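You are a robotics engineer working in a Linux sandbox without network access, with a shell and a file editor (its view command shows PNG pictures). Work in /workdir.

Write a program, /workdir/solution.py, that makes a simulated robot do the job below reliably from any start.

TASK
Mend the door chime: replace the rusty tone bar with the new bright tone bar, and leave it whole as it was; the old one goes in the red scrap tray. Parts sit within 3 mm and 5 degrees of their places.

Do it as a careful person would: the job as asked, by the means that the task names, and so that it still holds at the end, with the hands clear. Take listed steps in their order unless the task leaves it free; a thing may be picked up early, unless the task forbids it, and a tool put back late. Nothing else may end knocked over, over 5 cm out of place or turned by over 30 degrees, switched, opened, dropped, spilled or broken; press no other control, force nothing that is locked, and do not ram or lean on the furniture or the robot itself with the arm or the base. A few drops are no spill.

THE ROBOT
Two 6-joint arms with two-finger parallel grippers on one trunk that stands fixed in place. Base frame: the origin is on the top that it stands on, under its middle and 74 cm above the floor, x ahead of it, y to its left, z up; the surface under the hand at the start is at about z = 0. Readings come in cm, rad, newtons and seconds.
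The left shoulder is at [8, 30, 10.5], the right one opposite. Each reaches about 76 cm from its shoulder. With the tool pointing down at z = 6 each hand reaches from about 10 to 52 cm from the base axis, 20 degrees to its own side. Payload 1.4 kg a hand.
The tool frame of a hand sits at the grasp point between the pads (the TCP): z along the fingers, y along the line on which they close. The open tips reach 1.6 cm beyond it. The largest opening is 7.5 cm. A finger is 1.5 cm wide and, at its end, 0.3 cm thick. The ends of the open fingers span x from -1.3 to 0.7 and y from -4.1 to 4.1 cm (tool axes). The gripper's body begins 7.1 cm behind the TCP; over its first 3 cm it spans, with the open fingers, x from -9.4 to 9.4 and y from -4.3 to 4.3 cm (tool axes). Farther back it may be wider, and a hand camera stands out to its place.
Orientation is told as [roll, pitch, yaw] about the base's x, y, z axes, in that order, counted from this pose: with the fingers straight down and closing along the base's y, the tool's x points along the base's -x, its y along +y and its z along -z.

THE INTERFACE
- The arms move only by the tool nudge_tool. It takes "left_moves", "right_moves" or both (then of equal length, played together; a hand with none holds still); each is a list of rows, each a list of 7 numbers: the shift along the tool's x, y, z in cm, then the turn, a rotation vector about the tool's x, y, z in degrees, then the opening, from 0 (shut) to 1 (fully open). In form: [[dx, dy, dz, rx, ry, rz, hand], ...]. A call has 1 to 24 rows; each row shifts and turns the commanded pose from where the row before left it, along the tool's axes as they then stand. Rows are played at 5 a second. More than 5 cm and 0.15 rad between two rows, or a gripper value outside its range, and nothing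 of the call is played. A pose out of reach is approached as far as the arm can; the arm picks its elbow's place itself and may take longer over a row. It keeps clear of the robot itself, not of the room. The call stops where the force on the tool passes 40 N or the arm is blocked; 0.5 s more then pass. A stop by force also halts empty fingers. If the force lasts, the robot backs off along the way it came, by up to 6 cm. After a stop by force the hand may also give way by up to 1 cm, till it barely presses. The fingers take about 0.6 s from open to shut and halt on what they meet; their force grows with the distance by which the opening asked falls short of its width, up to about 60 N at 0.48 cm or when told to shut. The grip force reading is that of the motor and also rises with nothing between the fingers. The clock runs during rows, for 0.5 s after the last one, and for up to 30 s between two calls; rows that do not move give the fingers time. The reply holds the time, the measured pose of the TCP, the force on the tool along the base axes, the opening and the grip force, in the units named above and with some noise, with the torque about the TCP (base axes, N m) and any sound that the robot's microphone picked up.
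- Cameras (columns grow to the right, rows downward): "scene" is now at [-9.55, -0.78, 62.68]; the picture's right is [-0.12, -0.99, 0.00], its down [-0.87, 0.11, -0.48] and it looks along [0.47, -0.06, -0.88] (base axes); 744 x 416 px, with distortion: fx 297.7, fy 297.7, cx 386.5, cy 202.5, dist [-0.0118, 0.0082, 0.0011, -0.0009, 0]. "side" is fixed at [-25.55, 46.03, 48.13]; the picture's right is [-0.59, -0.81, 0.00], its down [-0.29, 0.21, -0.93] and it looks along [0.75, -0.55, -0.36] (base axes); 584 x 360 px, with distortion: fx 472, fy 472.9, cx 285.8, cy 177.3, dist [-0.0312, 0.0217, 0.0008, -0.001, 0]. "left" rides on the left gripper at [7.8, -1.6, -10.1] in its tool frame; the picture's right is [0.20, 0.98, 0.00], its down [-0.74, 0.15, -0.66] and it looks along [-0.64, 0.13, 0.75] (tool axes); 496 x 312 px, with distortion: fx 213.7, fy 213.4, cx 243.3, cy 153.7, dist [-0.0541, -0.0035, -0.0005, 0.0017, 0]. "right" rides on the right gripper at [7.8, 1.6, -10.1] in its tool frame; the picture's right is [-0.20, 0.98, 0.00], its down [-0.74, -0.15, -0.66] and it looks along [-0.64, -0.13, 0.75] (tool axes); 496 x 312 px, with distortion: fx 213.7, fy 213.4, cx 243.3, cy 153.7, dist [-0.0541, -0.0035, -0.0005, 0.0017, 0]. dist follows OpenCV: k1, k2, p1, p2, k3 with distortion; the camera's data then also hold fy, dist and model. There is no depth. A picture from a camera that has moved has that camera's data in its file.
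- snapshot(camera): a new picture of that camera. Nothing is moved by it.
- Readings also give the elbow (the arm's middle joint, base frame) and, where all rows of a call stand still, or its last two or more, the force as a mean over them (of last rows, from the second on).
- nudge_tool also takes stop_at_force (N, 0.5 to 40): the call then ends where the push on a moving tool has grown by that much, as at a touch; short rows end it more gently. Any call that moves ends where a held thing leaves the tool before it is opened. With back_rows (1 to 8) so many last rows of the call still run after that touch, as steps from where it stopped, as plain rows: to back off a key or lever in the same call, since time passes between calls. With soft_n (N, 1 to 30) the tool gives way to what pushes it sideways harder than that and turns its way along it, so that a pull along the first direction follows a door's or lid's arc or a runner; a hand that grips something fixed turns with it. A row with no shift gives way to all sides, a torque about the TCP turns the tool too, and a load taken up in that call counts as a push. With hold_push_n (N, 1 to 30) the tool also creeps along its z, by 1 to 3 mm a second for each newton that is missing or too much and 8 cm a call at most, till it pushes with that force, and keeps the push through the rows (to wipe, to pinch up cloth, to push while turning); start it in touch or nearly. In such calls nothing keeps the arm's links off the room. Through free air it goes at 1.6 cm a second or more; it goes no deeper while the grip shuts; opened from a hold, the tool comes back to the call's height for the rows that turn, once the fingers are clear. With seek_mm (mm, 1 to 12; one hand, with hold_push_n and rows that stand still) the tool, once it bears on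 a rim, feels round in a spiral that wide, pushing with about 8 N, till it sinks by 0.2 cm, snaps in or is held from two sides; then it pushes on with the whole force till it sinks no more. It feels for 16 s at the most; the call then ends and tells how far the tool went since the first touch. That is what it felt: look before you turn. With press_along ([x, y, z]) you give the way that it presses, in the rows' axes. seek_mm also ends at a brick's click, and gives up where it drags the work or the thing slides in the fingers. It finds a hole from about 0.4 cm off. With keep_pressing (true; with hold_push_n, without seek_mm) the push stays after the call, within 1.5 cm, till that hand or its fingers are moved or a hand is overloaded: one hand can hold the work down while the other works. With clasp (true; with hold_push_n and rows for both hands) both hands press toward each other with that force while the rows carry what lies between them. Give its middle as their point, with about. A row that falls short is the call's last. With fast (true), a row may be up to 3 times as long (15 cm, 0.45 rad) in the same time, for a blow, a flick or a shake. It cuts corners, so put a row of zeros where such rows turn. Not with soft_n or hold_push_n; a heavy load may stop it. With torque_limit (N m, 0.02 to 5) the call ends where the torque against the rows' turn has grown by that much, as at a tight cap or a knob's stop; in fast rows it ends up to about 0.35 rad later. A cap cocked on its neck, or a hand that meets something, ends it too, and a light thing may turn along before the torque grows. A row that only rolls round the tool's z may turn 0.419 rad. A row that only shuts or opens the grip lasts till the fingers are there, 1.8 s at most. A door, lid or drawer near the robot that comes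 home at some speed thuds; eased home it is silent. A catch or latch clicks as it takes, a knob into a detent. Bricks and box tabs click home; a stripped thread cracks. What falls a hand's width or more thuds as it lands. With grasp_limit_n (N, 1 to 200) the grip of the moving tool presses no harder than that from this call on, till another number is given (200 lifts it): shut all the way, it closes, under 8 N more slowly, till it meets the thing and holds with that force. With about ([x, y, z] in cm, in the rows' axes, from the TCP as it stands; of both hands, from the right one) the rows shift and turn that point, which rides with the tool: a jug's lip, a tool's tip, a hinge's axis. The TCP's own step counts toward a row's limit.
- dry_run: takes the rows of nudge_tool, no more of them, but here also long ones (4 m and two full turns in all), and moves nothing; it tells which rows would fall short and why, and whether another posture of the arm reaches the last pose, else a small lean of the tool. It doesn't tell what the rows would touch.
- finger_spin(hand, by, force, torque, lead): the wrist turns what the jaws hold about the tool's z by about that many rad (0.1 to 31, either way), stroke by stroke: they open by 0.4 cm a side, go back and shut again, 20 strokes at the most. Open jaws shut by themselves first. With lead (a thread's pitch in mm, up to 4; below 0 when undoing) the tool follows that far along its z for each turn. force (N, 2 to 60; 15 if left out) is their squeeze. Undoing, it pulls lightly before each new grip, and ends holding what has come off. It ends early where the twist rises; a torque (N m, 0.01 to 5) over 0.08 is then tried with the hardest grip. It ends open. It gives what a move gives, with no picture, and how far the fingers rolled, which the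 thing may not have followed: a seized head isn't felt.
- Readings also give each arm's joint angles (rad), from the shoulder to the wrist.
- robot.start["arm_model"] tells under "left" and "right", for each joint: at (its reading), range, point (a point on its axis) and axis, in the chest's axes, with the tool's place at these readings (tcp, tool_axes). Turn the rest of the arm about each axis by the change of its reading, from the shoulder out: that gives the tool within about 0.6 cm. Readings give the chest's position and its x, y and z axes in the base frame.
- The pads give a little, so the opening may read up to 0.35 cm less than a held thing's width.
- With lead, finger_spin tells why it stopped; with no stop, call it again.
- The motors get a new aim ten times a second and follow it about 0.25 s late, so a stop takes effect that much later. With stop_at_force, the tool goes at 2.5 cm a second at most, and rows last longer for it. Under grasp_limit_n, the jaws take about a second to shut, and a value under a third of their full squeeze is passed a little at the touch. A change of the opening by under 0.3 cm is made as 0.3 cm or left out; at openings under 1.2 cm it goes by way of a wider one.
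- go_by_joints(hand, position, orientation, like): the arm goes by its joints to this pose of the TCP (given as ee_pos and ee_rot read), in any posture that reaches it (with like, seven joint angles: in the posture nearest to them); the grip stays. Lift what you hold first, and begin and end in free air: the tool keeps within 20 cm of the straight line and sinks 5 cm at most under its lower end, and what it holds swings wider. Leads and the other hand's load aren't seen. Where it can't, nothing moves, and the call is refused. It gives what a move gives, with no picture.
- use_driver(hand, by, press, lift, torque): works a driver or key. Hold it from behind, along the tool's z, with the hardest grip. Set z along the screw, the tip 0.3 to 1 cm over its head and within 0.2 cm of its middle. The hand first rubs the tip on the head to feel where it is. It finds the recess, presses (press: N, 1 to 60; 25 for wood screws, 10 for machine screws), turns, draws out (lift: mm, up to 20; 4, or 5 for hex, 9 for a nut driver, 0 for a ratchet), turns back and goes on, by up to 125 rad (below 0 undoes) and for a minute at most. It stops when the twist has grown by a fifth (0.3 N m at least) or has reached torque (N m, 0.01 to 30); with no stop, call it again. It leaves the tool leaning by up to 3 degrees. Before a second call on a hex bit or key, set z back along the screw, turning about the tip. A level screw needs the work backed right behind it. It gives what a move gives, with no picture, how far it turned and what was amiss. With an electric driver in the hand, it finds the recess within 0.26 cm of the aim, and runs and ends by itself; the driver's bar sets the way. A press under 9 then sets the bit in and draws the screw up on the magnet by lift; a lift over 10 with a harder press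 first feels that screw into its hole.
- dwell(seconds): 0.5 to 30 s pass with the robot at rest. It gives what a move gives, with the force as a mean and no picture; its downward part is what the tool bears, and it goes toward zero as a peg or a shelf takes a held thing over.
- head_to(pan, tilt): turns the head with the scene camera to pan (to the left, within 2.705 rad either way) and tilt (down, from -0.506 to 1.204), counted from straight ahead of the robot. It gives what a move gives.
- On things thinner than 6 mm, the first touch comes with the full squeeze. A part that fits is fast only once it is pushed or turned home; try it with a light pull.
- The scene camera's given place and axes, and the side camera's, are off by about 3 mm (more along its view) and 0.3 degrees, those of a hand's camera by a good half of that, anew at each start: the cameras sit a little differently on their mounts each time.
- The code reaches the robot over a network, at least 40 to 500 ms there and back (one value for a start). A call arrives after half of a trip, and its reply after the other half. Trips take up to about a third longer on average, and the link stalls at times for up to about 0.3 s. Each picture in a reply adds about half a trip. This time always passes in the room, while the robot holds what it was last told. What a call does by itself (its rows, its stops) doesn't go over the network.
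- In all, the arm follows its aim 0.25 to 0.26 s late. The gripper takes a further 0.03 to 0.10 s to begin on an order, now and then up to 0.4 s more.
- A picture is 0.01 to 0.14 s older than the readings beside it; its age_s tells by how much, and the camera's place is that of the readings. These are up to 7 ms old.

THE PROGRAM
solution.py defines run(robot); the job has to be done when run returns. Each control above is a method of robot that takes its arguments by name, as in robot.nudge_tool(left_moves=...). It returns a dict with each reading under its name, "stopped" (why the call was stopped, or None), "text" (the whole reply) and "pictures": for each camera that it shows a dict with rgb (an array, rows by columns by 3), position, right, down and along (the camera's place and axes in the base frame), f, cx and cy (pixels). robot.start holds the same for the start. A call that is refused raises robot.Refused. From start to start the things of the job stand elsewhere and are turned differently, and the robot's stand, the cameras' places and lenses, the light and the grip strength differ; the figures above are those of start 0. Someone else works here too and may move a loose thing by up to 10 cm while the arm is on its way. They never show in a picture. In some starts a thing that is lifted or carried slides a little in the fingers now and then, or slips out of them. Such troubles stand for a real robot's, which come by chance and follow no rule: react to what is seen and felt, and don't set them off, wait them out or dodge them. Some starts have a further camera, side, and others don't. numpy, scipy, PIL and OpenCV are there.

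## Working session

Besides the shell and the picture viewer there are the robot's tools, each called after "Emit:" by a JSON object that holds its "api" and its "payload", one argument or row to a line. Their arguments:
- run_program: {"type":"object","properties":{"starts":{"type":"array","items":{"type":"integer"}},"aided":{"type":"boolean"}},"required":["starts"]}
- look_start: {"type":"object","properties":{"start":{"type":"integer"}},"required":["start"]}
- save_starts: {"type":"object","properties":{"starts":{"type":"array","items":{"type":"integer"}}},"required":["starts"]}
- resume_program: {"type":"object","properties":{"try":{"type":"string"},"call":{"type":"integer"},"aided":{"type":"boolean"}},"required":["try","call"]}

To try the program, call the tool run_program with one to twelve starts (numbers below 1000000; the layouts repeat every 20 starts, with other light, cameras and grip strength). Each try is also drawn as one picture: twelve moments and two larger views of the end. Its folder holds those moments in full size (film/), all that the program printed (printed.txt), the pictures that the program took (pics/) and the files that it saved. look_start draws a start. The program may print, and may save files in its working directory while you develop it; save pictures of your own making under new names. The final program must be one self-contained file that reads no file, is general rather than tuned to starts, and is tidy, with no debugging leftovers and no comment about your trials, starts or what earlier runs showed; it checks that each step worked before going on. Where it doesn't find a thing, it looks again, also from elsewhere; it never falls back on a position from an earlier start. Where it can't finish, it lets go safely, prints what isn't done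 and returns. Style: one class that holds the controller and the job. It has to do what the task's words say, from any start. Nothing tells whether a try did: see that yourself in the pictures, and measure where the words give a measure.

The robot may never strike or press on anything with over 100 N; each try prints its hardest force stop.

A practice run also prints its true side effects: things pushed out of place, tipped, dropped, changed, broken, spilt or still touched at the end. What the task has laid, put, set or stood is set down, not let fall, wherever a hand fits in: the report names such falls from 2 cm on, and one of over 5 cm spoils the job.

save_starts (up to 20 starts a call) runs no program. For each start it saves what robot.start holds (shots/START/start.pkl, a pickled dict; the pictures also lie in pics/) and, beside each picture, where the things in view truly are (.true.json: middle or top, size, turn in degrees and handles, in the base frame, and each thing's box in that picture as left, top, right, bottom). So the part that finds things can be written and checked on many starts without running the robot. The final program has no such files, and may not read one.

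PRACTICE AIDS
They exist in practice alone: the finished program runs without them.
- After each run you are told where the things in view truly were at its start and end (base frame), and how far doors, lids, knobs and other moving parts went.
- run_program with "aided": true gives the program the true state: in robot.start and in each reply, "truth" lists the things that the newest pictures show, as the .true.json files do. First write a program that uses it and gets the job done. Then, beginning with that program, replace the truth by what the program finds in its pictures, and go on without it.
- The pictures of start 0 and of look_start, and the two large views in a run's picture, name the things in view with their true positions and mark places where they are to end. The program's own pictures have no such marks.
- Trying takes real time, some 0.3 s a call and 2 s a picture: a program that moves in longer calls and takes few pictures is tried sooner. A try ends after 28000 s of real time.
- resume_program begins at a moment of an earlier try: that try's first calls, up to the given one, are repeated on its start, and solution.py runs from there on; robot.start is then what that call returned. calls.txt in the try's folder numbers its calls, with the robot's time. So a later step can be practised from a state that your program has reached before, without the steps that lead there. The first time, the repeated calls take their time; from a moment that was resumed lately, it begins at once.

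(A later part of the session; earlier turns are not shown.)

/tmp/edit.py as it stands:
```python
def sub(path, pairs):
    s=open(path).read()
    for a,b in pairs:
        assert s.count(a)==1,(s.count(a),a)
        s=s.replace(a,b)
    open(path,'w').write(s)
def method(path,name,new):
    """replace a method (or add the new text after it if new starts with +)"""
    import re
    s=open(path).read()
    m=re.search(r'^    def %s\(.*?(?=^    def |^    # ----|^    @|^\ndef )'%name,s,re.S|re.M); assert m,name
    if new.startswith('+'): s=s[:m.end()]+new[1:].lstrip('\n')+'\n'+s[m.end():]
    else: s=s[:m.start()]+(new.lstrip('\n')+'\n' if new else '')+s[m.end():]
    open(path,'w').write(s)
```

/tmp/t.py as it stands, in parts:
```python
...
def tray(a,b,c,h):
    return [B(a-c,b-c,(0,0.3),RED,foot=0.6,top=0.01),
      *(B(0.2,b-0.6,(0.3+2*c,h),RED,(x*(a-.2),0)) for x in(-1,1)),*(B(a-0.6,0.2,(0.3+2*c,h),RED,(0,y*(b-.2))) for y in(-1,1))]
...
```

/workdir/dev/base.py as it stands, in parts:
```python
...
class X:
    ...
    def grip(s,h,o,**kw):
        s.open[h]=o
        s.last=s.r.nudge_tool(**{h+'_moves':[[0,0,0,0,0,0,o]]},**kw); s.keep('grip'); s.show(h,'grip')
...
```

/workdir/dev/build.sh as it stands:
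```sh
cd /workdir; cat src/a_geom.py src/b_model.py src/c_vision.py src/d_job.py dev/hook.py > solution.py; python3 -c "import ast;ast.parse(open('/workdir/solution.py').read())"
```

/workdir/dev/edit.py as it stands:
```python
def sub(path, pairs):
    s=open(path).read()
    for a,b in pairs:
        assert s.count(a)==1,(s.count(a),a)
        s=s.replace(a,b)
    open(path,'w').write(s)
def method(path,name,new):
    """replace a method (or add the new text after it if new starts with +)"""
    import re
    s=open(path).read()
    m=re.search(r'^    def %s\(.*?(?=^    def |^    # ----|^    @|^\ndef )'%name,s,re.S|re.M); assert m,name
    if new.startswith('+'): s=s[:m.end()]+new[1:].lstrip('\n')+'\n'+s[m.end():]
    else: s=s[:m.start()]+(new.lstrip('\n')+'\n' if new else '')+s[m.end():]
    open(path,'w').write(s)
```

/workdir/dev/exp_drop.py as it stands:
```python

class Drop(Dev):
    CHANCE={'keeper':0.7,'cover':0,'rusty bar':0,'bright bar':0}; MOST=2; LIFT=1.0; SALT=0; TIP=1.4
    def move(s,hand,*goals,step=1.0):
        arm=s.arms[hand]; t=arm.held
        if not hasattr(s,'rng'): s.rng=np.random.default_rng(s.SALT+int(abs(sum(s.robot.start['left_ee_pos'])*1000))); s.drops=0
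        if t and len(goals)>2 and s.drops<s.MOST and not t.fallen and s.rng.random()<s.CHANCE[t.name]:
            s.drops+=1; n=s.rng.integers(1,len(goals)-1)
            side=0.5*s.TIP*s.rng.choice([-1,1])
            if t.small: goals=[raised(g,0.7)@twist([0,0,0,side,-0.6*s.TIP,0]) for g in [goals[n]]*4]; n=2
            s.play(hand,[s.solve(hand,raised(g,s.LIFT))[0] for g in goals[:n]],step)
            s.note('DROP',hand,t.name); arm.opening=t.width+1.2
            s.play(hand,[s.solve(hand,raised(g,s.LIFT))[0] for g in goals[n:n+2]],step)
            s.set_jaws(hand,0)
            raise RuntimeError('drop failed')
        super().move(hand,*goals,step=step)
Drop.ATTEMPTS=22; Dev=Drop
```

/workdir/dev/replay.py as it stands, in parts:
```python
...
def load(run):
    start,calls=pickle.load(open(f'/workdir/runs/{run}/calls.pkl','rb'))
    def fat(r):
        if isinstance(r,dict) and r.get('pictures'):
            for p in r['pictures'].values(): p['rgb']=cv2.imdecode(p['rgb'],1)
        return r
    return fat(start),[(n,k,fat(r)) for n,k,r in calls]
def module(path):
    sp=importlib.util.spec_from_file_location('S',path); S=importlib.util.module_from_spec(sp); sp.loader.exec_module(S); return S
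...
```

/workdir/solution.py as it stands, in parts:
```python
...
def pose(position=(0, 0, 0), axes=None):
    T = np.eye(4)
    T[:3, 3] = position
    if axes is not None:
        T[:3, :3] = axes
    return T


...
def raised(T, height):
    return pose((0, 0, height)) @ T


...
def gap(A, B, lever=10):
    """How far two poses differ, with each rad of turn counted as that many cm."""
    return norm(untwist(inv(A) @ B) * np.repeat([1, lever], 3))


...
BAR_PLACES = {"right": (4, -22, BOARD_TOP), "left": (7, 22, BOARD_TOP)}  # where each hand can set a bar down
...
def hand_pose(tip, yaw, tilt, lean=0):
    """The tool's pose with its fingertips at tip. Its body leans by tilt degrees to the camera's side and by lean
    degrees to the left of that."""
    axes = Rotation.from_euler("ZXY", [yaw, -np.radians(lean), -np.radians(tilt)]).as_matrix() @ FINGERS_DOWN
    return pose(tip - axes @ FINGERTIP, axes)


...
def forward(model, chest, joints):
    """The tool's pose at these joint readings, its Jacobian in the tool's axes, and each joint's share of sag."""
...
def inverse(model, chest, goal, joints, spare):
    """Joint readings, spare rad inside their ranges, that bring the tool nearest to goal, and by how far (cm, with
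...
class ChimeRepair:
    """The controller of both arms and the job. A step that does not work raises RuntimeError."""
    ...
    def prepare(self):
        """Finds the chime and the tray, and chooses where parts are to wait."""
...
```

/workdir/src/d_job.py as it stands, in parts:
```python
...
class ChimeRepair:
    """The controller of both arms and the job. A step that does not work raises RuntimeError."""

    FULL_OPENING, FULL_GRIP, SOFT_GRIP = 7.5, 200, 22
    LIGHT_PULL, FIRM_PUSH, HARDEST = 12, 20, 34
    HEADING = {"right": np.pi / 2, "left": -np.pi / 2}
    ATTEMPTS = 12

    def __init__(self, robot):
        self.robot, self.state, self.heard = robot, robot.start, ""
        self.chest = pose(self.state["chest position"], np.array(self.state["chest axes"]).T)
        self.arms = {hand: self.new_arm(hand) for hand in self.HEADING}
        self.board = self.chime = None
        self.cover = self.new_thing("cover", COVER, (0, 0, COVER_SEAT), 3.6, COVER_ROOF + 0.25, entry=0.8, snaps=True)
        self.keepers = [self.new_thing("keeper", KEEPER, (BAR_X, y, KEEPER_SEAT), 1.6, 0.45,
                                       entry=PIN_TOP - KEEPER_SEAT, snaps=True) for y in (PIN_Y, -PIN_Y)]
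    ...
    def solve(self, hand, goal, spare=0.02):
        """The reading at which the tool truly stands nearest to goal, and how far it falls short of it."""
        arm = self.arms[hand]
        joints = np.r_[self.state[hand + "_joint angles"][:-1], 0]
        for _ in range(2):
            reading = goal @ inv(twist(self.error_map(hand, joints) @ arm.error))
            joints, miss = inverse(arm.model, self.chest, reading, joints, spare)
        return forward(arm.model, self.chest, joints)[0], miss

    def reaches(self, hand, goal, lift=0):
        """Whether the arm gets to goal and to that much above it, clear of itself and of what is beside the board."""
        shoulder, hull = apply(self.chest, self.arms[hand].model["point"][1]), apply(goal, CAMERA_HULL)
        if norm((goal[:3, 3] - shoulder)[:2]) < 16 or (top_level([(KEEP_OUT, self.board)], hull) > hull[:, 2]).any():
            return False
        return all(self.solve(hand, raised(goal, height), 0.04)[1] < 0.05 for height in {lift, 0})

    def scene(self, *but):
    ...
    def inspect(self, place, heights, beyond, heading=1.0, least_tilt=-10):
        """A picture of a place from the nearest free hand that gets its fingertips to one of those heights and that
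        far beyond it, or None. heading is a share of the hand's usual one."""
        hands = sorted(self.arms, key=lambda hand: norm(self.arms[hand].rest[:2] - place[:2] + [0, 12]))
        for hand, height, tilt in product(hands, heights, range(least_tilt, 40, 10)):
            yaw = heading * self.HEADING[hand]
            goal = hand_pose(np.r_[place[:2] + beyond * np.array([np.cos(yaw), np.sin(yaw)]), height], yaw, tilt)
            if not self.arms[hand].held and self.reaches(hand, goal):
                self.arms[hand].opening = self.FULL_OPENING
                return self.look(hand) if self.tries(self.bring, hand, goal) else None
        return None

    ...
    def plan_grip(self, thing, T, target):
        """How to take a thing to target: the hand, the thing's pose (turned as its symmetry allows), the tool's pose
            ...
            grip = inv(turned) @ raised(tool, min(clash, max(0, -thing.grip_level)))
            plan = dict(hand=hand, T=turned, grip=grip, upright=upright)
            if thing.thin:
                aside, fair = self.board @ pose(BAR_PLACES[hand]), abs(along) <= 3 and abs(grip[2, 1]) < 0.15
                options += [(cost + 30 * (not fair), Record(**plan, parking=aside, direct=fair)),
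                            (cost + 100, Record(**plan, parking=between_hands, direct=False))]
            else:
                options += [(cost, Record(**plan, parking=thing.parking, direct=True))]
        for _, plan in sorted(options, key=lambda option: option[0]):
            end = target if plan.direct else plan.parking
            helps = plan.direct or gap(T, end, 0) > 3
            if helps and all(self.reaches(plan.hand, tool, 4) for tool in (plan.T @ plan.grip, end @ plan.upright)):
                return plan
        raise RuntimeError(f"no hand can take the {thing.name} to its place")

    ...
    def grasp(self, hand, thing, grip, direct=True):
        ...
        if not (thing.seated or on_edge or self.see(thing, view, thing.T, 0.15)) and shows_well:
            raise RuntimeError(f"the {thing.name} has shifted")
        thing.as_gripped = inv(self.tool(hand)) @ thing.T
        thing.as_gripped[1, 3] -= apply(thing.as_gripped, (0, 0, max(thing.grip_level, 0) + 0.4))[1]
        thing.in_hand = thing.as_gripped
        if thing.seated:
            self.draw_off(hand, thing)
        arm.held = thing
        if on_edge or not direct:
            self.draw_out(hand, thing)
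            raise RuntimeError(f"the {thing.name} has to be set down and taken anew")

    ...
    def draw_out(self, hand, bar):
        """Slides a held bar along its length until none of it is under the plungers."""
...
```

```bash
cd /workdir; cat > /tmp/p.py <<'E'
import sys,glob,re,pickle,numpy as np
np.set_printoptions(precision=2,suppress=True,linewidth=170)
rows=[]
for d in sorted(glob.glob('/workdir/runs/0[123]*')):
    try: st,calls=pickle.load(open(d+'/calls.pkl','rb')); log=open(d+'/log.txt').read().split('\n')
    except Exception: continue
    J={}; last=st
    for i,(n,k,r) in enumerate(calls):
        if isinstance(r,dict) and 'right_joint angles' in r: last=r
        J[i+1]=last
    for l in log:
        m=re.match(r'\s*(\d+)\s+[\d.]+ look (left|right) sc ([\d.]+) sup (\d+) x (.*) g',l)
        if m:
            q=J[int(m[1])][m[2]+'_joint angles']
            if q[3]<0.8: rows.append((q[3],d[-11:],m[1],m[2],m[3],m[4],m[5],q[1]))
print(st['arm_model']['right']['range'])
for r in sorted(rows)[:70]: print(*r)
E
python /tmp/p.py
```

```text
[[-2.58309, 3.01942], [-1.53589, 2.05949], [0.0, 0.0], [0.03491, 3.05433], [-1.53589, 1.53589], [0.03491, 3.10669], [-2.05949, 2.05949]]
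0.286 029_start28 136 right 0.46 6 [0.03 -0.00 0.03][-0.0 0.0 0.0] 1.262
0.37 023_start20 247 right 1.00 16 [-0.07 0.13 -0.07][-0.0 -0.1 -0.0] 1.096
0.4 018_start28 102 right 0.07 10 [0.03 0.08 0.04][-0.0 0.0 0.0] 1.045
0.412 025_start21 134 right 0.04 0 [0.00 0.02 -0.01][0.0 -0.0 -0.0] 1.107
0.426 022_start20 124 right 1.00 16 [-0.12 0.13 -0.17][0.1 -0.2 -0.1] 1.072
0.457 029_start21 122 right 0.00 0 [0.00 0.00 0.00][0.0 0.0 0.0] 1.161
0.468 010_start20 110 right 1.00 16 [-0.10 0.00 -0.07][0.1 -0.1 -0.0] 1.004
0.471 030_start23 183 right 0.16 2 [0.00 -0.07 0.03][0.0 0.0 0.0] 1.03
0.473 027_start21 237 left 0.82 144 [-0.11 0.48 0.01][-0.3 -0.1 0.2] 1.021
0.475 018_start26 115 right 1.00 16 [-0.08 0.02 -0.06][0.0 -0.1 -0.0] 0.997
0.496 028_start21 323 right 0.00 0 [0.00 0.00 0.00][0.0 0.0 0.0] 0.883
0.501 031_start21 159 right 0.00 0 [-0.00 0.00 -0.00][-0.0 -0.0 -0.0] 1.051
0.506 031_start28 188 left 0.77 52 [-0.06 0.09 0.01][0.0 -0.0 0.0] 1.058
0.508 028_start23 354 left 0.93 108 [0.12 -0.09 0.12][0.2 0.2 0.0] 1.0
0.511 028_start21 347 right 0.00 0 [0.00 0.00 0.00][0.0 0.0 0.0] 0.871
0.513 022_start20 113 right 0.92 12 [-0.17 -0.00 -0.13][0.1 -0.2 -0.1] 1.014
0.515 028_start21 251 right 0.00 0 [0.00 0.00 0.00][0.0 0.0 0.0] 0.869
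0.515 030_start21 161 right 0.00 0 [0.00 0.00 0.00][0.0 0.0 0.0] 0.941
0.52 028_start21 299 right 0.00 0 [0.00 0.00 0.00][0.0 0.0 0.0] 0.874
0.522 029_start21 160 right 0.06 1 [0.00 -0.00 0.00][0.0 0.0 0.0] 1.042
0.524 028_start21 177 right 0.00 0 [0.00 0.00 0.00][0.0 0.0 0.0] 0.864
0.524 028_start21 371 right 0.00 0 [0.00 0.00 0.00][0.0 0.0 0.0] 0.862
0.529 028_start21 225 right 0.00 0 [0.00 0.00 0.00][0.0 0.0 0.0] 0.864
0.529 030_start21 287 right 0.00 0 [0.00 0.00 0.00][0.0 0.0 0.0] 0.871
0.531 023_start20 236 right 0.96 12 [-0.08 0.02 -0.04][0.0 -0.1 -0.1] 0.998
0.532 028_start21 201 right 0.00 0 [0.00 0.00 0.00][0.0 0.0 0.0] 0.86
0.536 028_start21 275 right 0.00 0 [0.00 0.00 0.00][0.0 0.0 0.0] 0.859
0.557 028_start28 373 right 0.23 26 [-0.03 0.08 -0.04][-0.1 -0.0 0.0] 0.831
0.56 028_start23 380 left 0.94 108 [-0.02 0.01 -0.05][-0.0 -0.0 0.0] 0.983
0.564 028_start28 177 right 0.21 24 [-0.03 0.11 -0.04][-0.1 -0.0 0.0] 0.822
0.567 031_start28 180 left 0.68 45 [0.05 -0.04 0.04][0.1 0.1 0.1] 1.033
0.569 029_start28 152 right 0.06 0 [0.00 -0.00 0.00][0.0 0.0 0.0] 1.084
0.571 028_start23 328 left 0.93 107 [0.00 0.02 -0.02][0.0 -0.0 0.1] 0.976
0.576 023_start20 238 right 1.00 11 [-0.07 0.02 -0.05][0.0 -0.1 -0.1] 1.031
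0.578 028_start28 205 right 1.00 113 [0.17 0.15 0.16][-0.3 0.3 0.1] 0.813
0.578 030_start23 172 right 0.56 10 [-0.15 -0.02 -0.22][0.3 -0.2 -0.1] 0.997
0.583 028_start28 317 right 0.91 102 [0.30 0.23 0.16][-0.2 0.4 0.1] 0.813
0.585 024_start34 102 left 0.93 162 [-0.25 0.13 0.19][0.1 -0.4 0.0] 0.939
0.588 028_start28 233 right 1.00 111 [0.26 0.18 0.19][-0.3 0.4 0.1] 0.805
0.588 028_start28 261 right 0.99 110 [0.06 0.06 0.12][-0.1 0.2 0.1] 0.803
0.597 020_start28 180 left 0.59 128 [-0.02 0.03 -0.00][0.0 -0.2 0.0] 0.794
0.597 028_start28 289 right 0.98 108 [0.15 0.10 0.14][-0.2 0.3 0.1] 0.796
0.6 022_start20 115 right 1.00 11 [-0.08 -0.05 -0.14][0.1 -0.1 -0.0] 1.025
0.6 025_start34 99 left 0.94 164 [-0.21 0.11 0.17][0.2 -0.4 0.1] 0.925
0.602 026_start34 114 left 0.89 158 [-0.43 0.29 0.08][0.0 -0.8 0.2] 0.927
0.604 028_start28 345 right 0.99 113 [0.01 -0.03 0.06][-0.0 0.1 0.0] 0.799
0.613 028_start28 149 right 0.99 114 [-0.02 0.03 0.07][-0.1 0.1 0.0] 0.789
0.627 021_start34 108 left 0.93 148 [-0.41 0.30 0.15][0.1 -0.7 0.2] 0.911
0.63 022_start26 118 right 1.00 16 [-0.06 0.05 -0.12][0.1 -0.1 -0.0] 0.963
0.632 028_start28 121 right 0.99 114 [-0.10 0.01 0.05][-0.1 -0.0 -0.0] 0.78
0.637 031_start28 174 left 0.83 84 [-0.03 0.04 0.35][0.2 0.2 -0.1] 0.974
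0.637 031_start28 182 left 0.70 49 [0.03 0.04 -0.01][-0.1 -0.0 -0.0] 1.004
0.641 020_start28 119 left 0.59 130 [0.03 0.60 0.14][-0.1 -0.5 0.3] 0.77
0.641 028_start23 302 left 0.95 109 [-0.01 0.02 -0.04][-0.0 -0.0 0.1] 0.937
0.644 031_start28 184 left 0.90 94 [-0.07 0.02 0.03][-0.1 -0.1 0.1] 0.904
0.651 020_start28 74 right 0.89 134 [-0.20 0.06 -0.00][0.0 -0.1 -0.1] 0.909
0.654 020_start26 259 right 0.97 15 [-0.08 0.14 -0.10][-0.0 -0.1 -0.0] 0.955
0.665 027_start21 125 right 0.94 16 [-0.16 -0.10 -0.17][0.2 -0.2 -0.1] 0.948
0.668 020_start28 301 left 0.70 112 [-0.09 0.04 -0.06][0.1 -0.1 0.0] 0.909
0.672 012_start20 104 right 0.94 14 [-0.29 0.10 -0.28][0.3 -0.5 -0.2] 0.951
0.672 030_start23 174 right 1.00 15 [-0.14 -0.10 -0.16][0.2 -0.2 -0.1] 0.984
0.674 010_start32 107 right 0.95 10 [-0.16 -0.05 -0.12][0.2 -0.2 -0.1] 0.993
0.675 021_start23 124 right 0.96 12 [-0.14 0.01 -0.12][0.1 -0.2 -0.1] 0.942
0.681 028_start23 198 left 0.95 108 [0.07 0.06 0.07][-0.0 -0.0 0.1] 0.916
0.684 019_start26 203 right 0.87 16 [-0.07 -0.00 -0.04][0.0 -0.1 -0.0] 0.73
0.684 031_start28 190 left 0.65 45 [0.03 0.00 0.01][-0.1 0.0 -0.0] 0.967
0.686 028_start23 172 left 0.95 109 [0.04 0.03 -0.03][0.0 -0.0 0.1] 0.915
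0.686 028_start23 224 left 0.94 110 [-0.01 -0.04 -0.01][0.0 -0.1 0.1] 0.911
0.691 021_start52 107 right 1.00 11 [-0.09 0.02 -0.03][0.0 -0.1 -0.1] 0.955
0.695 020_start28 314 left 0.72 113 [-0.04 0.01 -0.05][0.1 -0.1 -0.0] 0.894
```

```bash
cd /workdir; sh dev/build.sh; cat > dev/t12.py <<'E'
import sys,pickle,time; sys.path.insert(0,'/workdir/dev')
from replay import *
S=module('/workdir/solution.py')
class R:
    class Refused(Exception): pass
def elbow(j,hand,goal):
    arm=j.arms[hand]; out=[]
    for h in (0,4):
        q,miss=S.inverse(arm.model,j.chest,S.raised(goal,h),np.r_[j.state[hand+'_joint angles'][:-1],0],0.04)
        out.append(q[3] if miss<0.05 else -1)
    return '%5.2f'%min(out) if min(out)>0 else '    -'
for n in (0,1,2,8,12):
    r=R(); r.start=pickle.load(open(f'shots/{n}/start.pkl','rb')); j=S.ChimeRepair(r); j.prepare()
    print(n,np.round(j.chime[:2,3],1))
    for name,hand,P,alongs in (('tray','right',j.tray.T@S.pose((0,0,.3)),(0,-2)),('seat','left',j.chime@S.pose((-4,0,3.3)),(0,2)),('keeper0','right',j.chime@S.pose((-4,4,4.3)),(0,)),('kpark','right',j.chime@S.pose((0,8.1,3)),(0,)),('cover','right',j.chime@S.pose((0,0,6.5)),(0,)),('between','right',j.board@S.pose((11,-j.board[1,3],1.2)),(0,))):
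        for along in alongs:
            print('  ',name.ljust(8),hand[0],'%2d'%along,*[elbow(j,hand,P@S.hand_pose(np.array([0,along,0]),j.HEADING[hand],t)) for t in (5,10,15,20,25,30,35)])
E
python dev/t12.py
```

```text
0 [ 39.6 -13. ]
   tray     r  0     -     -     -     -  0.64  0.90  1.09
   tray     r -2     -     -     -  0.56  0.85  1.04  1.20
   seat     l  0     -     -     -     -  0.75  0.98  1.16
   seat     l  2     -     -     -  0.69  0.93  1.11  1.26
   keeper0  r  0  1.42  1.49  1.56  1.63  1.69  1.76  1.82
   kpark    r  0  1.09  1.19  1.29  1.38  1.46  1.54  1.61
   cover    r  0  1.27  1.33  1.39  1.44  1.50  1.55  1.60
   between  r  0     -     -     -     -     -  0.53  0.76
1 [ 34.8 -12.9]
   tray     r  0     -     -  0.40  0.80  1.02  1.19  1.34
   tray     r -2     -     -  0.75  0.98  1.15  1.30  1.44
   seat     l  0     -     -  0.53  0.85  1.06  1.23  1.38
   seat     l  2     -     -  0.81  1.02  1.19  1.34  1.47
   keeper0  r  0  1.61  1.68  1.75  1.81  1.87  1.93  2.00
   kpark    r  0  1.34  1.43  1.51  1.60  1.67  1.75  1.82
   cover    r  0  1.49  1.55  1.60  1.66  1.71  1.76  1.80
   between  r  0     -     -  0.56  0.78  0.94  1.07  1.19
2 [ 34.3 -17.9]
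   tray     r  0  0.60  0.86  1.05  1.21  1.35  1.47  1.59
   tray     r -2  0.84  1.03  1.18  1.32  1.44  1.56  1.67
   seat     l  0     -     -     -     -  0.60  0.90  1.11
   seat     l  2     -     -     -  0.50  0.85  1.07  1.24
   keeper0  r  0  1.78  1.83  1.88  1.93  1.97  2.02  2.06
   kpark    r  0  1.55  1.62  1.68  1.75  1.81  1.86  1.92
   cover    r  0  1.64  1.68  1.71  1.75  1.78  1.81  1.84
   between  r  0     -     -  0.65  0.84  0.99  1.12  1.23
8 [39.9 -3.1]
   tray     r  0     -     -     -     -     -     -     -
   tray     r -2     -     -     -     -     -     -     -
   seat     l  0  0.76  0.95  1.10  1.23  1.35  1.46  1.57
   seat     l  2  0.94  1.08  1.21  1.32  1.43  1.53  1.63
   keeper0  r  0  0.90  1.05  1.18  1.30  1.40  1.50  1.60
   kpark    r  0     -     -  0.67  0.89  1.05  1.19  1.32
   cover    r  0     -  0.90  1.03  1.14  1.25  1.34  1.43
   between  r  0     -     -     -     -     -  0.44  0.71
12 [38.9 -8. ]
   tray     r  0     -     -     -     -     -  0.25  0.78
   tray     r -2     -     -     -     -     -  0.71  0.96
   seat     l  0     -     -  0.81  1.01  1.17  1.31  1.43
   seat     l  2     -  0.78  0.98  1.13  1.27  1.40  1.51
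   keeper0  r  0  1.25  1.34  1.43  1.52  1.60  1.69  1.76
   kpark    r  0  0.80  0.97  1.10  1.22  1.33  1.43  1.53
   cover    r  0  1.11  1.20  1.29  1.36  1.44  1.51  1.58
   between  r  0     -     -     -     -  0.25  0.66  0.85
```

```bash
cd /workdir; cat > /tmp/e.py <<'E'
import sys; sys.path.insert(0,'/workdir/dev')
from edit import *
p='src/d_job.py'
sub(p,[('''        """The reading at which the tool truly stands nearest to goal, and how far it falls short of it."""''',
'''        """The reading at which the tool truly stands nearest to goal, how far it falls short, and the elbow's bend."""'''),
('''        return forward(arm.model, self.chest, joints)[0], miss
''','''        return forward(arm.model, self.chest, joints)[0], miss, joints[3]
'''),
('''    def reaches(self, hand, goal, lift=0):''','''    def reaches(self, hand, goal, lift=0, least_bend=0):'''),
('''        return all(self.solve(hand, raised(goal, height), 0.04)[1] < 0.05 for height in {lift, 0})
''','''        postures = (self.solve(hand, raised(goal, height), 0.04) for height in {lift, 0})
        return all(miss < 0.05 and bend > least_bend for _, miss, bend in postures)
'''),
('''    ATTEMPTS = 12
''','''    BENDS = (0.8, 0)  # of the elbow, wanted and least: near full stretch the readings are unreliable
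    ATTEMPTS = 12
'''),
('''        for hand, height, tilt in product(hands, heights, range(least_tilt, 40, 10)):''','''        for bend, hand, height, tilt in product(self.BENDS, hands, heights, range(least_tilt, 40, 10)):'''),
('''            if not self.arms[hand].held and self.reaches(hand, goal):''','''            if not self.arms[hand].held and self.reaches(hand, goal, 0, bend):'''),
('''        for _, plan in sorted(options, key=lambda option: option[0]):
            end = target if plan.direct else plan.parking
            helps = plan.direct or gap(T, end, 0) > 3
            if helps and all(self.reaches(plan.hand, tool, 4) for tool in (plan.T @ plan.grip, end @ plan.upright)):
                return plan
''','''        for bend, (_, plan) in product(self.BENDS, sorted(options, key=lambda option: option[0])):
            end = target if plan.direct else plan.parking
            tools = plan.T @ plan.grip, end @ plan.upright
            if (plan.direct or gap(T, end, 0) > 3) and all(self.reaches(plan.hand, tool, 4, bend) for tool in tools):
                return plan
'''),
('''        if on_edge or not direct:
            self.draw_out(hand, thing)
''','''        if not (on_edge or direct):
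            self.draw_out(hand, thing)
        if on_edge or not direct:
'''),
])
E
python /tmp/e.py; sh dev/build.sh; cat > dev/t13.py <<'E'
import sys,pickle,time; sys.path.insert(0,'/workdir/dev')
from replay import *
S=module('/workdir/solution.py')
class R:
    class Refused(Exception): pass
for n in (0,1,2,8,12):
    r=R(); r.start=pickle.load(open(f'/workdir/shots/{n}/start.pkl','rb')); j=S.ChimeRepair(r); j.prepare()
    for t in (j.cover,*j.keepers): t.T=t.parking; t.seated=False
    j.rusty.seated=False
    for b,target in((j.rusty,j.tray.T@S.pose((0,0,.3))),(j.bright,j.chime@S.pose(j.bright.seat))):
        for st in [*S.BAR_PLACES.values(),(12,3,1.2),(-13,25,0)]:
            b.T=j.board@S.pose(st); out=[]; t0=time.time()
            for _ in range(4):
                try: p=j.plan_grip(b,b.T,target)
                except RuntimeError: out.append('X'); break
                out.append((p.hand[0],round(np.degrees(np.arccos(-p.grip[2,2]))),round(p.upright[1,3]),bool(p.direct)))
                if p.direct: break
                b.T=p.parking
            print(n,b.name,st[:2],out,'%.1f'%(time.time()-t0))
        b.T=target
E
(python dev/t3.py > /tmp/t3.txt 2>&1 &  python dev/t13.py; wait); cut -d']' -f3- /tmp/t3.txt
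```

```text
0 rusty bar (4, -22) [('r', 30, -1, True)] 0.5
0 rusty bar (7, 22) [('l', 5, 0, True)] 0.4
0 rusty bar (12, 3) [('r', 30, -1, True)] 0.4
0 rusty bar (-13, 25) [('l', 5, 0, True)] 0.4
0 bright bar (4, -22) [('r', 5, 0, True)] 0.4
0 bright bar (7, 22) [('l', 30, 1, True)] 0.7
0 bright bar (12, 3) [('r', 30, -1, True)] 0.4
0 bright bar (-13, 25) [('r', 10, 0, True)] 0.4
1 rusty bar (4, -22) [('r', 20, 0, True)] 0.4
1 rusty bar (7, 22) [('l', 5, 0, True)] 0.4
1 rusty bar (12, 3) [('r', 20, 0, True)] 0.4
1 rusty bar (-13, 25) [('r', 20, 0, True)] 0.4
1 bright bar (4, -22) [('r', 5, 0, True)] 0.4
1 bright bar (7, 22) [('r', 30, -1, True)] 0.4
1 bright bar (12, 3) [('r', 5, 0, True)] 0.4
1 bright bar (-13, 25) [('r', 5, 0, True)] 0.4
2 rusty bar (4, -22) [('r', 10, 0, True)] 0.4
2 rusty bar (7, 22) [('r', 20, 0, True)] 0.4
2 rusty bar (12, 3) [('r', 10, 0, True)] 0.4
2 rusty bar (-13, 25) [('r', 10, 0, True)] 0.4
2 bright bar (4, -22) [('r', 5, 0, True)] 0.4
2 bright bar (7, 22) [('r', 20, 0, True)] 0.4
2 bright bar (12, 3) [('r', 5, 0, True)] 0.3
2 bright bar (-13, 25) [('r', 5, 0, True)] 0.3
8 rusty bar (4, -22) [('r', 35, -3, False), ('l', 35, 3, True)] 14.0
8 rusty bar (7, 22) [('l', 5, 0, True)] 0.6
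8 rusty bar (12, 3) [('l', 35, 6, False), ('l', 5, 0, True)] 3.9
8 rusty bar (-13, 25) [('l', 5, 0, True)] 0.5
8 bright bar (4, -22) [('r', 5, 0, True)] 0.4
8 bright bar (7, 22) [('l', 10, 0, True)] 0.6
8 bright bar (12, 3) [('l', 35, 6, False), ('l', 10, 0, True)] 3.9
8 bright bar (-13, 25) [('r', 30, -1, True)] 0.5
12 rusty bar (4, -22) [('r', 35, -2, True)] 1.5
12 rusty bar (7, 22) [('l', 5, 0, True)] 0.6
12 rusty bar (12, 3) [('r', 35, -2, True)] 0.9
12 rusty bar (-13, 25) [('l', 5, 0, True)] 0.5
12 bright bar (4, -22) [('r', 5, 0, True)] 0.4
12 bright bar (7, 22) [('l', 15, 0, True)] 0.7
12 bright bar (12, 3) [('r', 35, -1, True)] 0.5
12 bright bar (-13, 25) [('r', 20, 0, True)] 0.5
 0.6 r5/0 r20/0 r20/0 r30/0 r5/0 0.8 [39.4, -13.0]
 0.6 r5/0 r20/0 r20/0 r20/0 r5/0 0.8 [34.4, -13.0]
 0.6 r5/0 r20/0 r20/0 r10/0 r5/0 0.7 [34.4, -18.0]
 0.6 r5/0 r20/0 r20/0 r30/0 r5/0 0.8 [39.4, -13.0]
 0.6 r5/0 r20/0 r20/0 r20/0 r5/0 0.8 [34.4, -13.0]
 0.6 r5/0 r20/0 r20/0 r20/0 r5/0 0.7 [34.4, -13.0]
 0.6 r5/0 r20/0 r20/0 r20/0 r5/0 0.8 [34.4, -13.0]
 0.6 r5/0 r20/0 r20/0 r10/0 r5/0 0.7 [34.4, -18.0]
 0.6 r10/0 r20/0 r20/0 l10/0 r5/0 0.9 [39.4, -3.0]
 0.6 r5/0 r20/0 r20/0 r20/0 r5/0 0.8 [34.4, -13.0]
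 0.7 r5/0 r20/0 r20/0 r20/0 r5/0 0.9 [34.4, -13.0]
 0.7 r5/0 r20/0 r20/0 r10/0 r5/0 0.9 [34.4, -18.0]
 0.7 r5/0 r20/0 r20/0 l15/0 r5/0 1.1 [39.4, -8.0]
 0.7 r5/0 r20/0 r20/0 r20/0 r5/0 0.9 [34.4, -13.0]
 0.8 r5/0 r20/0 r20/0 l20/0 r5/0 1.1 [39.4, -8.0]
 0.8 r5/0 r20/0 r20/0 r25/0 r5/0 1.0 [34.4, -13.0]
 0.8 r5/0 r20/0 r20/0 r25/0 r5/0 0.9 [34.4, -13.0]
 0.8 r5/0 r20/0 r20/0 r20/0 r5/0 0.9 [34.4, -13.0]
 0.8 r5/0 r20/0 r20/0 r20/0 r5/0 0.9 [34.4, -13.0]
 0.7 r5/0 r20/0 r20/0 r20/0 r5/0 0.9 [34.4, -13.0]
```

```bash
cd /workdir && ls && wc -l src/* dev/* && cat dev/build.sh dev/exp.sh dev/sum.sh && cat dev/hook.py
```

```text
dev
pics
runs
shots
solution.py
src
src_v1
src_v2
src_v3
start0
    86 src/a_geom.py
   151 src/b_model.py
   379 src/c_vision.py
   900 src/d_job.py
    48 dev/ba.py
    44 dev/base.py
     1 dev/build.sh
    11 dev/crops.py
    15 dev/draw.py
    29 dev/e1.py
    26 dev/e2.py
    42 dev/e3.py
    14 dev/edit.py
    29 dev/err.py
     3 dev/exp.sh
    17 dev/exp_drop.py
    23 dev/exp_gap.py
    25 dev/exp_keeper.py
    15 dev/exp_slot.py
    44 dev/fing.py
     9 dev/forces.py
    11 dev/gap.py
    50 dev/hook.py
    14 dev/k1.py
    12 dev/k2.py
    12 dev/k3.py
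    12 dev/k4.py
    18 dev/k5.py
    16 dev/k6.py
    25 dev/kdata.py
    29 dev/keval.py
    28 dev/kin.py
    40 dev/m1.py
    26 dev/m2.py
    18 dev/model0.py
    10 dev/mont.py
    38 dev/replay.py
    15 dev/sol.py
    26 dev/stiff.py
     1 dev/sum.sh
    12 dev/t1.py
    20 dev/t10.py
    15 dev/t11.py
    17 dev/t12.py
    20 dev/t13.py
    21 dev/t2.py
    18 dev/t3.py
    17 dev/t5.py
    17 dev/t6.py
    23 dev/t7.py
    15 dev/t8.py
    16 dev/t9.py
     7 dev/texts.py
   166 dev/vis0.py
     5 dev/z1.py
    17 dev/z2.py
    14 dev/z3.py
  2732 total
cd /workdir; cat src/a_geom.py src/b_model.py src/c_vision.py src/d_job.py dev/hook.py > solution.py; python3 -c "import ast;ast.parse(open('/workdir/solution.py').read())"
# usage: exp.sh keeper cover rusty bright MOST SALT TIP
cd /workdir; sh dev/build.sh
sed -E "s/CHANCE=\{.*/CHANCE={'keeper':$1,'cover':$2,'rusty bar':$3,'bright bar':$4}; MOST=$5; LIFT=0.0; SALT=$6; TIP=${7:-0}/" dev/exp_drop.py >> solution.py
cd /workdir; for d in runs/$1*; do echo "== $d"; grep -E "DROP|MISHAP|EXAM|TURN|STOP|Traceback|Error|REFUSED" $d/log.txt | sed -E 's/ lead.* w / w /' | cut -c1-170 | head -${2:-30}; python3 dev/texts.py $(basename $d) | grep "out of reach" | head -4 | sed 's/out of reach, approached as far as the arm can//' | cut -c1-170; done


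# ---- development hook
import pickle as _pickle, time as _time, traceback as _tb
class Tap:
    def __init__(s,robot):
        s._r=robot; s.start=robot.start; s.Refused=robot.Refused; s.calls=[]; s.lines=[]; s.n=0
    def __getattr__(s,name):
        def call(**kw):
            s.n+=1
            try: r=getattr(s._r,name)(**kw)
            except s.Refused as e:
                s.calls.append((name,kw,str(e))); s.lines.append('%3d REFUSED %s'%(s.n,e)); raise
            s.calls.append((name,kw,r))
            if r.get('stopped'): s.lines.append('%3d   STOP %s'%(s.n,r['stopped'][:130]))
            if r.get('heard'): s.lines.append('%3d   HEARD %s'%(s.n,r['heard']))
            return r
        return call
def _f(a,n=2): return '['+' '.join('%.*f'%(n,x) for x in a)+']'
class Dev(ChimeRepair):
    keep=None
    def rel(s,T):
        x=untwist(inv(s.chime)@T); return _f(x[:3])+_f(np.degrees(x[3:]),1)
    def note(s,kind,*a):
        st=s.state
        if kind=='look':
            h,v,f=a; txt='%s sc %.2f sup %.0f x %s%s g %s'%(h,f.score,f.support,_f(f.x[:3]),_f(np.degrees(f.x[3:]),1),_f(v.gain,1))
            if s.keep is not None: s.keep[s.robot.n]=(v,[f])
        elif kind in('see','held'):
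            t,v,f=a; txt='%s sc %.2f sup %.0f at %s x %s%s'%(t.name,f.score,f.support,s.rel(v.camera@f.T),_f(f.x[:3]),_f(np.degrees(f.x[3:]),1))
            if s.keep is not None: s.keep.setdefault(s.robot.n,(v,[]))[1].append(f)
        elif kind!='TURN' and a and isinstance(a[0],str) and a[0] in s.arms:
            h=a[0]; arm=s.arms[h]; T=s.tool(h)
            txt='%s tip %s lead %s F %s w %.2f'%(h[0],_f(apply(inv(s.chime)@T,FINGERTIP)),_f(arm.aim[:3,3]-s.reading(h)[:3,3]),_f(st[h+'_contact_force'],1),st[h+'_width'])
            if arm.held: txt+=' thing '+s.rel(T@arm.held.in_hand)
            if len(a)>1 and isinstance(a[1],np.ndarray): txt+=' off '+_f(T[:3,3]-a[1])
            else: txt+=' '+' '.join(map(str,a[1:]))
        else: txt=' '.join(map(str,a))
        s.robot.lines.append('%3d %5.1f %s %s'%(s.robot.n,st['t'],kind,txt))
def run(robot):
    tap=Tap(robot)
    try: Dev(tap).run()
    except Exception: tap.lines.append(_tb.format_exc()); print('CRASH',_tb.format_exc()[-300:])
    finally:
        open('log.txt','w').write('\n'.join(tap.lines)+'\n')
        def slim(r):
            if isinstance(r,dict) and r.get('pictures'):
                r=dict(r); r['pictures']={c:{**p,'rgb':cv2.imencode('.png',p['rgb'])[1]} for c,p in r['pictures'].items()}
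            return r
        _pickle.dump((slim(robot.start),[(n,k,slim(r)) for n,k,r in tap.calls]),open('calls.pkl','wb'))
```

```bash
cd /workdir && cat src/a_geom.py src/b_model.py
```

```text
"""Mend the door chime: cover off, keepers off, rusty bar to the scrap tray, then all back with the bright bar.

Lengths are in cm, poses are 4 x 4 matrices in the base frame. Things are found by fitting the edges of simple
solid models to the pictures; the same fits keep correcting the arms' readings.
"""
from itertools import product
from types import SimpleNamespace as Record

import cv2
import numpy as np
from numpy.linalg import inv, norm
from scipy.optimize import linprog
from scipy.spatial.transform import Rotation

# ------------------------------------------------------------------------------------------------ geometry

FINGERS_DOWN = np.diag([-1.0, 1.0, -1.0])


def pose(position=(0, 0, 0), axes=None):
    T = np.eye(4)
    T[:3, 3] = position
    if axes is not None:
        T[:3, :3] = axes
    return T


def flat_pose(position=(0, 0, 0), yaw=0.0):
    return pose(position, Rotation.from_euler("z", yaw).as_matrix())


def yaw_of(T):
    """Heading of a thing, told by its long (y) axis."""
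    return np.arctan2(-T[0, 1], T[1, 1])


def lean_of(T):
    """Angle in degrees between a thing's z axis and the vertical."""
    return np.degrees(np.arccos(np.clip(T[2, 2], -1, 1)))


def roll_of(T):
    """How far a thing has rolled about its long axis."""
    return np.arctan2(T[2, 0], T[2, 2])


def raised(T, height):
    return pose((0, 0, height)) @ T


def apply(T, points):
    return np.asarray(points, float) @ T[:3, :3].T + T[:3, 3]


def twist(x):
    """The pose for a shift x[:3] and a rotation vector x[3:]."""
    return pose(x[:3], Rotation.from_rotvec(x[3:]).as_matrix())


def untwist(T):
    return np.r_[T[:3, 3], Rotation.from_matrix(T[:3, :3]).as_rotvec()]


def gap(A, B, lever=10):
    """How far two poses differ, with each rad of turn counted as that many cm."""
    return norm(untwist(inv(A) @ B) * np.repeat([1, lever], 3))


def between(A, B, share):
    """A pose on the way between two tool poses; the hand never turns through facing backward."""
    a, b = (Rotation.from_matrix(T[:3, :3] @ FINGERS_DOWN).as_euler("ZXY") for T in (A, B))
    axes = Rotation.from_euler("ZXY", a + share * (b - a)).as_matrix() @ FINGERS_DOWN
    return pose(A[:3, 3] + share * (B - A)[:3, 3], axes)


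def crossing(eyes, points):
    """The point nearest to the lines from each eye through its point."""
    sights = (points - eyes) / norm(points - eyes, axis=1)[:, None]
    across = np.eye(3) - sights[:, :, None] * sights[:, None] * 0.999
    return np.linalg.solve(across.sum(0), np.einsum("nij,nj->i", across, points))


def spread(shifts, degrees):
    """Covariance of a twist from its standard deviations."""
    return np.diag(np.r_[shifts, np.radians(degrees)] ** 2)


# -------------------------------------------------------------------------------------------------- models

TABLE, WOOD, SLATE, CREAM = (70, 100, 140), (165, 132, 82), (62, 74, 72), (175, 175, 163)
WHITE, RUBBER, BRASS, RUST = (195, 195, 200), (42, 42, 46), (125, 88, 18), (105, 55, 28)
STEEL, ZINC, RED, LABEL = (185, 188, 210), (125, 125, 130), (160, 28, 38), (185, 180, 150)


def block(half_x, half_y, z, colour, at=(0, 0), top=1.0, foot=0.0, shiny=False):
    """A box; top and foot weigh its upper edges and, where a side is in view, its lower ones.

    A shiny solid may show lighter or darker than what lies behind it.
    """
    return Record(low=np.array([at[0] - half_x, at[1] - half_y, z[0]], float), radius=0.0, top=top, foot=foot,
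                  high=np.array([at[0] + half_x, at[1] + half_y, z[1]], float), colour=np.array(colour, float),
                  shiny=shiny)


def post(radius, z, colour, at=(0, 0), top=1.0, foot=0.0, shiny=False):
    """An upright cylinder; one of no height stands for a hole."""
    solid = block(radius, radius, z, colour, at, top, foot, shiny)
    solid.radius = radius
    return solid


def shifted(body, by):
    return [Record(**{**vars(solid), "low": solid.low + by, "high": solid.high + by}) for solid in body]


def corners(solid):
    return np.array(list(product(*zip(solid.low, solid.high))))


BOARD_TOP, PLATE_TOP, BASE_TOP, BAR_SEAT, PIN_TOP = 1.2, 1.9, 2.5, 3.6, 5.05
BAR_THICKNESS, BAR_X, PIN_Y, COVER_SEAT, COVER_ROOF, TRAY_FLOOR = 0.3, -4.0, 4.0, 2.0, 4.2, 0.3
KEEPER_SEAT, KEEPER_MIDDLE, RESTS = BAR_SEAT + BAR_THICKNESS, np.array([0, 0, 0.75]), (-2.5, -25.5, 2.0)
TURNING_PLACES, HANDOVER_PLACE = [(5, -23, BOARD_TOP), (9, -23, BOARD_TOP)], (0, 5.3, BASE_TOP)
BAR_PLACES = {"right": (4, -22, BOARD_TOP), "left": (7, 22, BOARD_TOP)}  # where each hand can set a bar down
UNDER_PLUNGERS = (2.3, 2.2, 4.0)  # within this of the chime's origin, the solenoid's plungers are overhead

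# The repair board and the chime that stands on it. Their origin is on the table under the chime's middle, with y
# along the bars.
BOARD = [
    block(60, 90, (-1, 0), TABLE, top=0),
    block(13.2, 34.9, (0, BOARD_TOP), WOOD, (4, 0), top=0.5),
    *(block(2.45, 0.35, (BOARD_TOP, RESTS[2]), WOOD, (RESTS[0], RESTS[1] + y), top=0) for y in (-2.2, 2.2)),
    block(1.0, 6.0, (BOARD_TOP, BOARD_TOP + 0.01), LABEL, (-7.85, -26.5), top=0),
]
KEEP_OUT = [block(13, 12, (0, 14), TABLE, (10, -50.5)), block(10, 24, (0, 27), TABLE, (28, 0))]  # not the job's
CHIME = [
    block(6.0, 9.47, (PLATE_TOP, BASE_TOP), CREAM),
    block(8.5, 14.5, (BOARD_TOP, PLATE_TOP), SLATE),
    block(2.5, 0.9, (PLATE_TOP, 2.8), BRASS, (0, -12.6), top=0.2),
    post(0.5, (2.8, 3.3), WHITE, (0, -12.6), top=0),
    block(1.3, 2.8, (BASE_TOP, 5.0), ZINC, top=0),
    block(1.1, 8.0, (BAR_SEAT, KEEPER_SEAT), BRASS, (-BAR_X, 0)),
    *(post(0.78, (KEEPER_SEAT, 5.3), RUBBER, (-BAR_X, y), top=0.3) for y in (-PIN_Y, PIN_Y)),
    *(post(0.72, (BASE_TOP, BAR_SEAT), RUBBER, (BAR_X, y), top=0) for y in (-PIN_Y, PIN_Y)),
    *(post(0.3, (BAR_SEAT, PIN_TOP), ZINC, (BAR_X, y), top=0) for y in (-PIN_Y, PIN_Y)),
]

# The loose things, each with its origin in the middle of its underside.
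COVER = [
    block(6.43, 9.92, (0, COVER_ROOF), WHITE, top=0.4),
    block(1.8, 6.9, (COVER_ROOF, 5.6), WHITE, top=0),
    block(0.3, 6.0, (5.6, 5.62), BRASS),
    *(block(0.12, 8.5, (COVER_ROOF, COVER_ROOF + 0.01), RUBBER, (side * (2.8 + 0.8 * i), 0))
      for side in (-1, 1) for i in range(4)),
]
KEEPER = [post(0.78, (0, 1.4), RUBBER, foot=0.7)]
BAR_HOLES = [post(0.38, (BAR_THICKNESS, BAR_THICKNESS + 0.01), RUBBER, (0, y), top=0.4, shiny=True)
             for y in (-PIN_Y, PIN_Y)]
RUSTY_BAR = [block(1.1, 6.75, (0, BAR_THICKNESS), RUST, foot=0.6), *BAR_HOLES]
BRIGHT_BAR = [block(1.1, 6.75, (0, BAR_THICKNESS), STEEL, shiny=True), *BAR_HOLES]
TRAY = [
    block(5.35, 8.3, (0, TRAY_FLOOR), RED, top=0),
    *(block(0.15, 8.3, (0, 2.9), RED, (x, 0), foot=0.3) for x in (-5.2, 5.2)),
    *(block(5.35, 0.15, (0, 2.9), RED, (0, y), foot=0.3) for y in (-8.15, 8.15)),
]

# The hand, in the tool frame. The finger is the one at +y, measured from its gripping face.
FINGERTIP = np.array([0.2, 0.0, 1.6])
FINGER_EDGES = np.array([[(0.70, 0.31, 1.06), (0.69, 0.64, -0.75)], [(0.69, 0.88, -1.56), (0.67, 2.11, -4.47)],
                         [(-3.90, 0.12, -2.28), (-1.60, -0.02, 0.20)]])
FINGER_HULL = np.array([(0.7, 0, 1.6), (-0.3, 0, 1.6), (0.7, 0.3, 1.55), (-0.3, 0.3, 1.55), (0.7, 0.5, 0.3),
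                        (-1.6, 0, 0.2), (0.7, 0.8, -1), (-3.3, 0.1, -1.7), (0.7, 2.5, -5.3), (0.7, 2.5, -7),
                        (0.7, 0, -7), (-5.0, 0.1, -3.6), (-4.4, 2.5, -6.3), (-9.4, 0.1, -7.4), (-9.4, 2.5, -8)])
PALM_HULL = np.array(list(product((-3, 0.8), (-4.8, 4.8), (-6.4, -9))))
CAMERA_HULL = np.array(list(product((6.5, 9.4), (-3.5, 0, 3.5), (-8.5, -12))))
TILTS = range(-35, 36, 10)  # degrees by which it may lean with the fingertips just over a flat top


def fingers(width):
    return [(FINGER_HULL + [0, width / 2, 0]) * [1, side, 1] for side in (-1, 1)]


def hand_points(width):
    """Points of the hand that may meet something first."""
    pairs = np.triu_indices(len(FINGER_HULL))
    return np.vstack([CAMERA_HULL, *((hull[:, None] + hull)[pairs] / 2 for hull in fingers(width))])


def hand_pose(tip, yaw, tilt, lean=0):
    """The tool's pose with its fingertips at tip. Its body leans by tilt degrees to the camera's side and by lean
    degrees to the left of that."""
    axes = Rotation.from_euler("ZXY", [yaw, -np.radians(lean), -np.radians(tilt)]).as_matrix() @ FINGERS_DOWN
    return pose(tip - axes @ FINGERTIP, axes)


def top_level(scene, points, grow=0.0):
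    """The height of the highest solid within grow of each point's place; scene holds (body, pose)."""
    level = np.zeros(points.shape[:-1])
    for body, T in scene:
        back = flat_pose(yaw=-yaw_of(T))
        places = points[..., :2] @ back[:2, :2].T
        for solid in body:
            box = apply(back @ T, corners(solid))
            inside = ((places > box.min(0)[:2] - grow) & (places < box.max(0)[:2] + grow)).all(-1)
            level = np.maximum(level, inside * box[:, 2].max())
    return level


def in_work_area(board, points):
    x, y, _ = np.moveaxis(apply(inv(board), points), -1, 0)
    return (-30 < x) & (x < 16) & (abs(y) < 37)


def at_rest(plan, scene, T):
    """How a flat thing with that solid's outline comes to lie on the scene when it is let down at T."""
    half = plan.high[:2]
    rim = np.array(list(product(*(np.linspace(-0.9 * size, 0.9 * size, 2 * int(size) + 1) for size in half), [0])))
    rim = rim[(abs(rim[:, :2]) > half - 1.5).any(1)]
    level = top_level(scene, apply(T, rim), 0.15)
    x, y, z = linprog([0, 0, 1], -rim - [0, 0, 1], -level, bounds=[(-0.5, 0.5), (-0.5, 0.5), (0, None)]).x
    return flat_pose((*T[:2, 3], z), yaw_of(T)) @ twist([0, 0, 0, np.arcsin(y), -np.arcsin(x), 0])


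def rolled(plan, T, roll):
    """The pose of a flat thing at T once it has rolled to that angle, its lower edge staying as high."""
    rise = plan.high[0] * (abs(np.sin(roll)) - abs(np.sin(roll_of(T))))
    return raised(T @ twist([0, 0, 0, 0, roll_of(T) - roll, 0]), rise)


def keeper_pose(middle, bearing, lean):
    """The pose of a keeper whose closed end leans by that many degrees toward the bearing."""
    return pose(middle, Rotation.from_euler("ZY", [bearing, np.radians(lean)]).as_matrix()) @ pose(-KEEPER_MIDDLE)


def keeper_poses(middle, count):
    """A keeper standing, and lying along that many bearings."""
    return [keeper_pose(middle, 0, 0), *(keeper_pose(middle, i * np.pi / count, 90) for i in range(count))]
```

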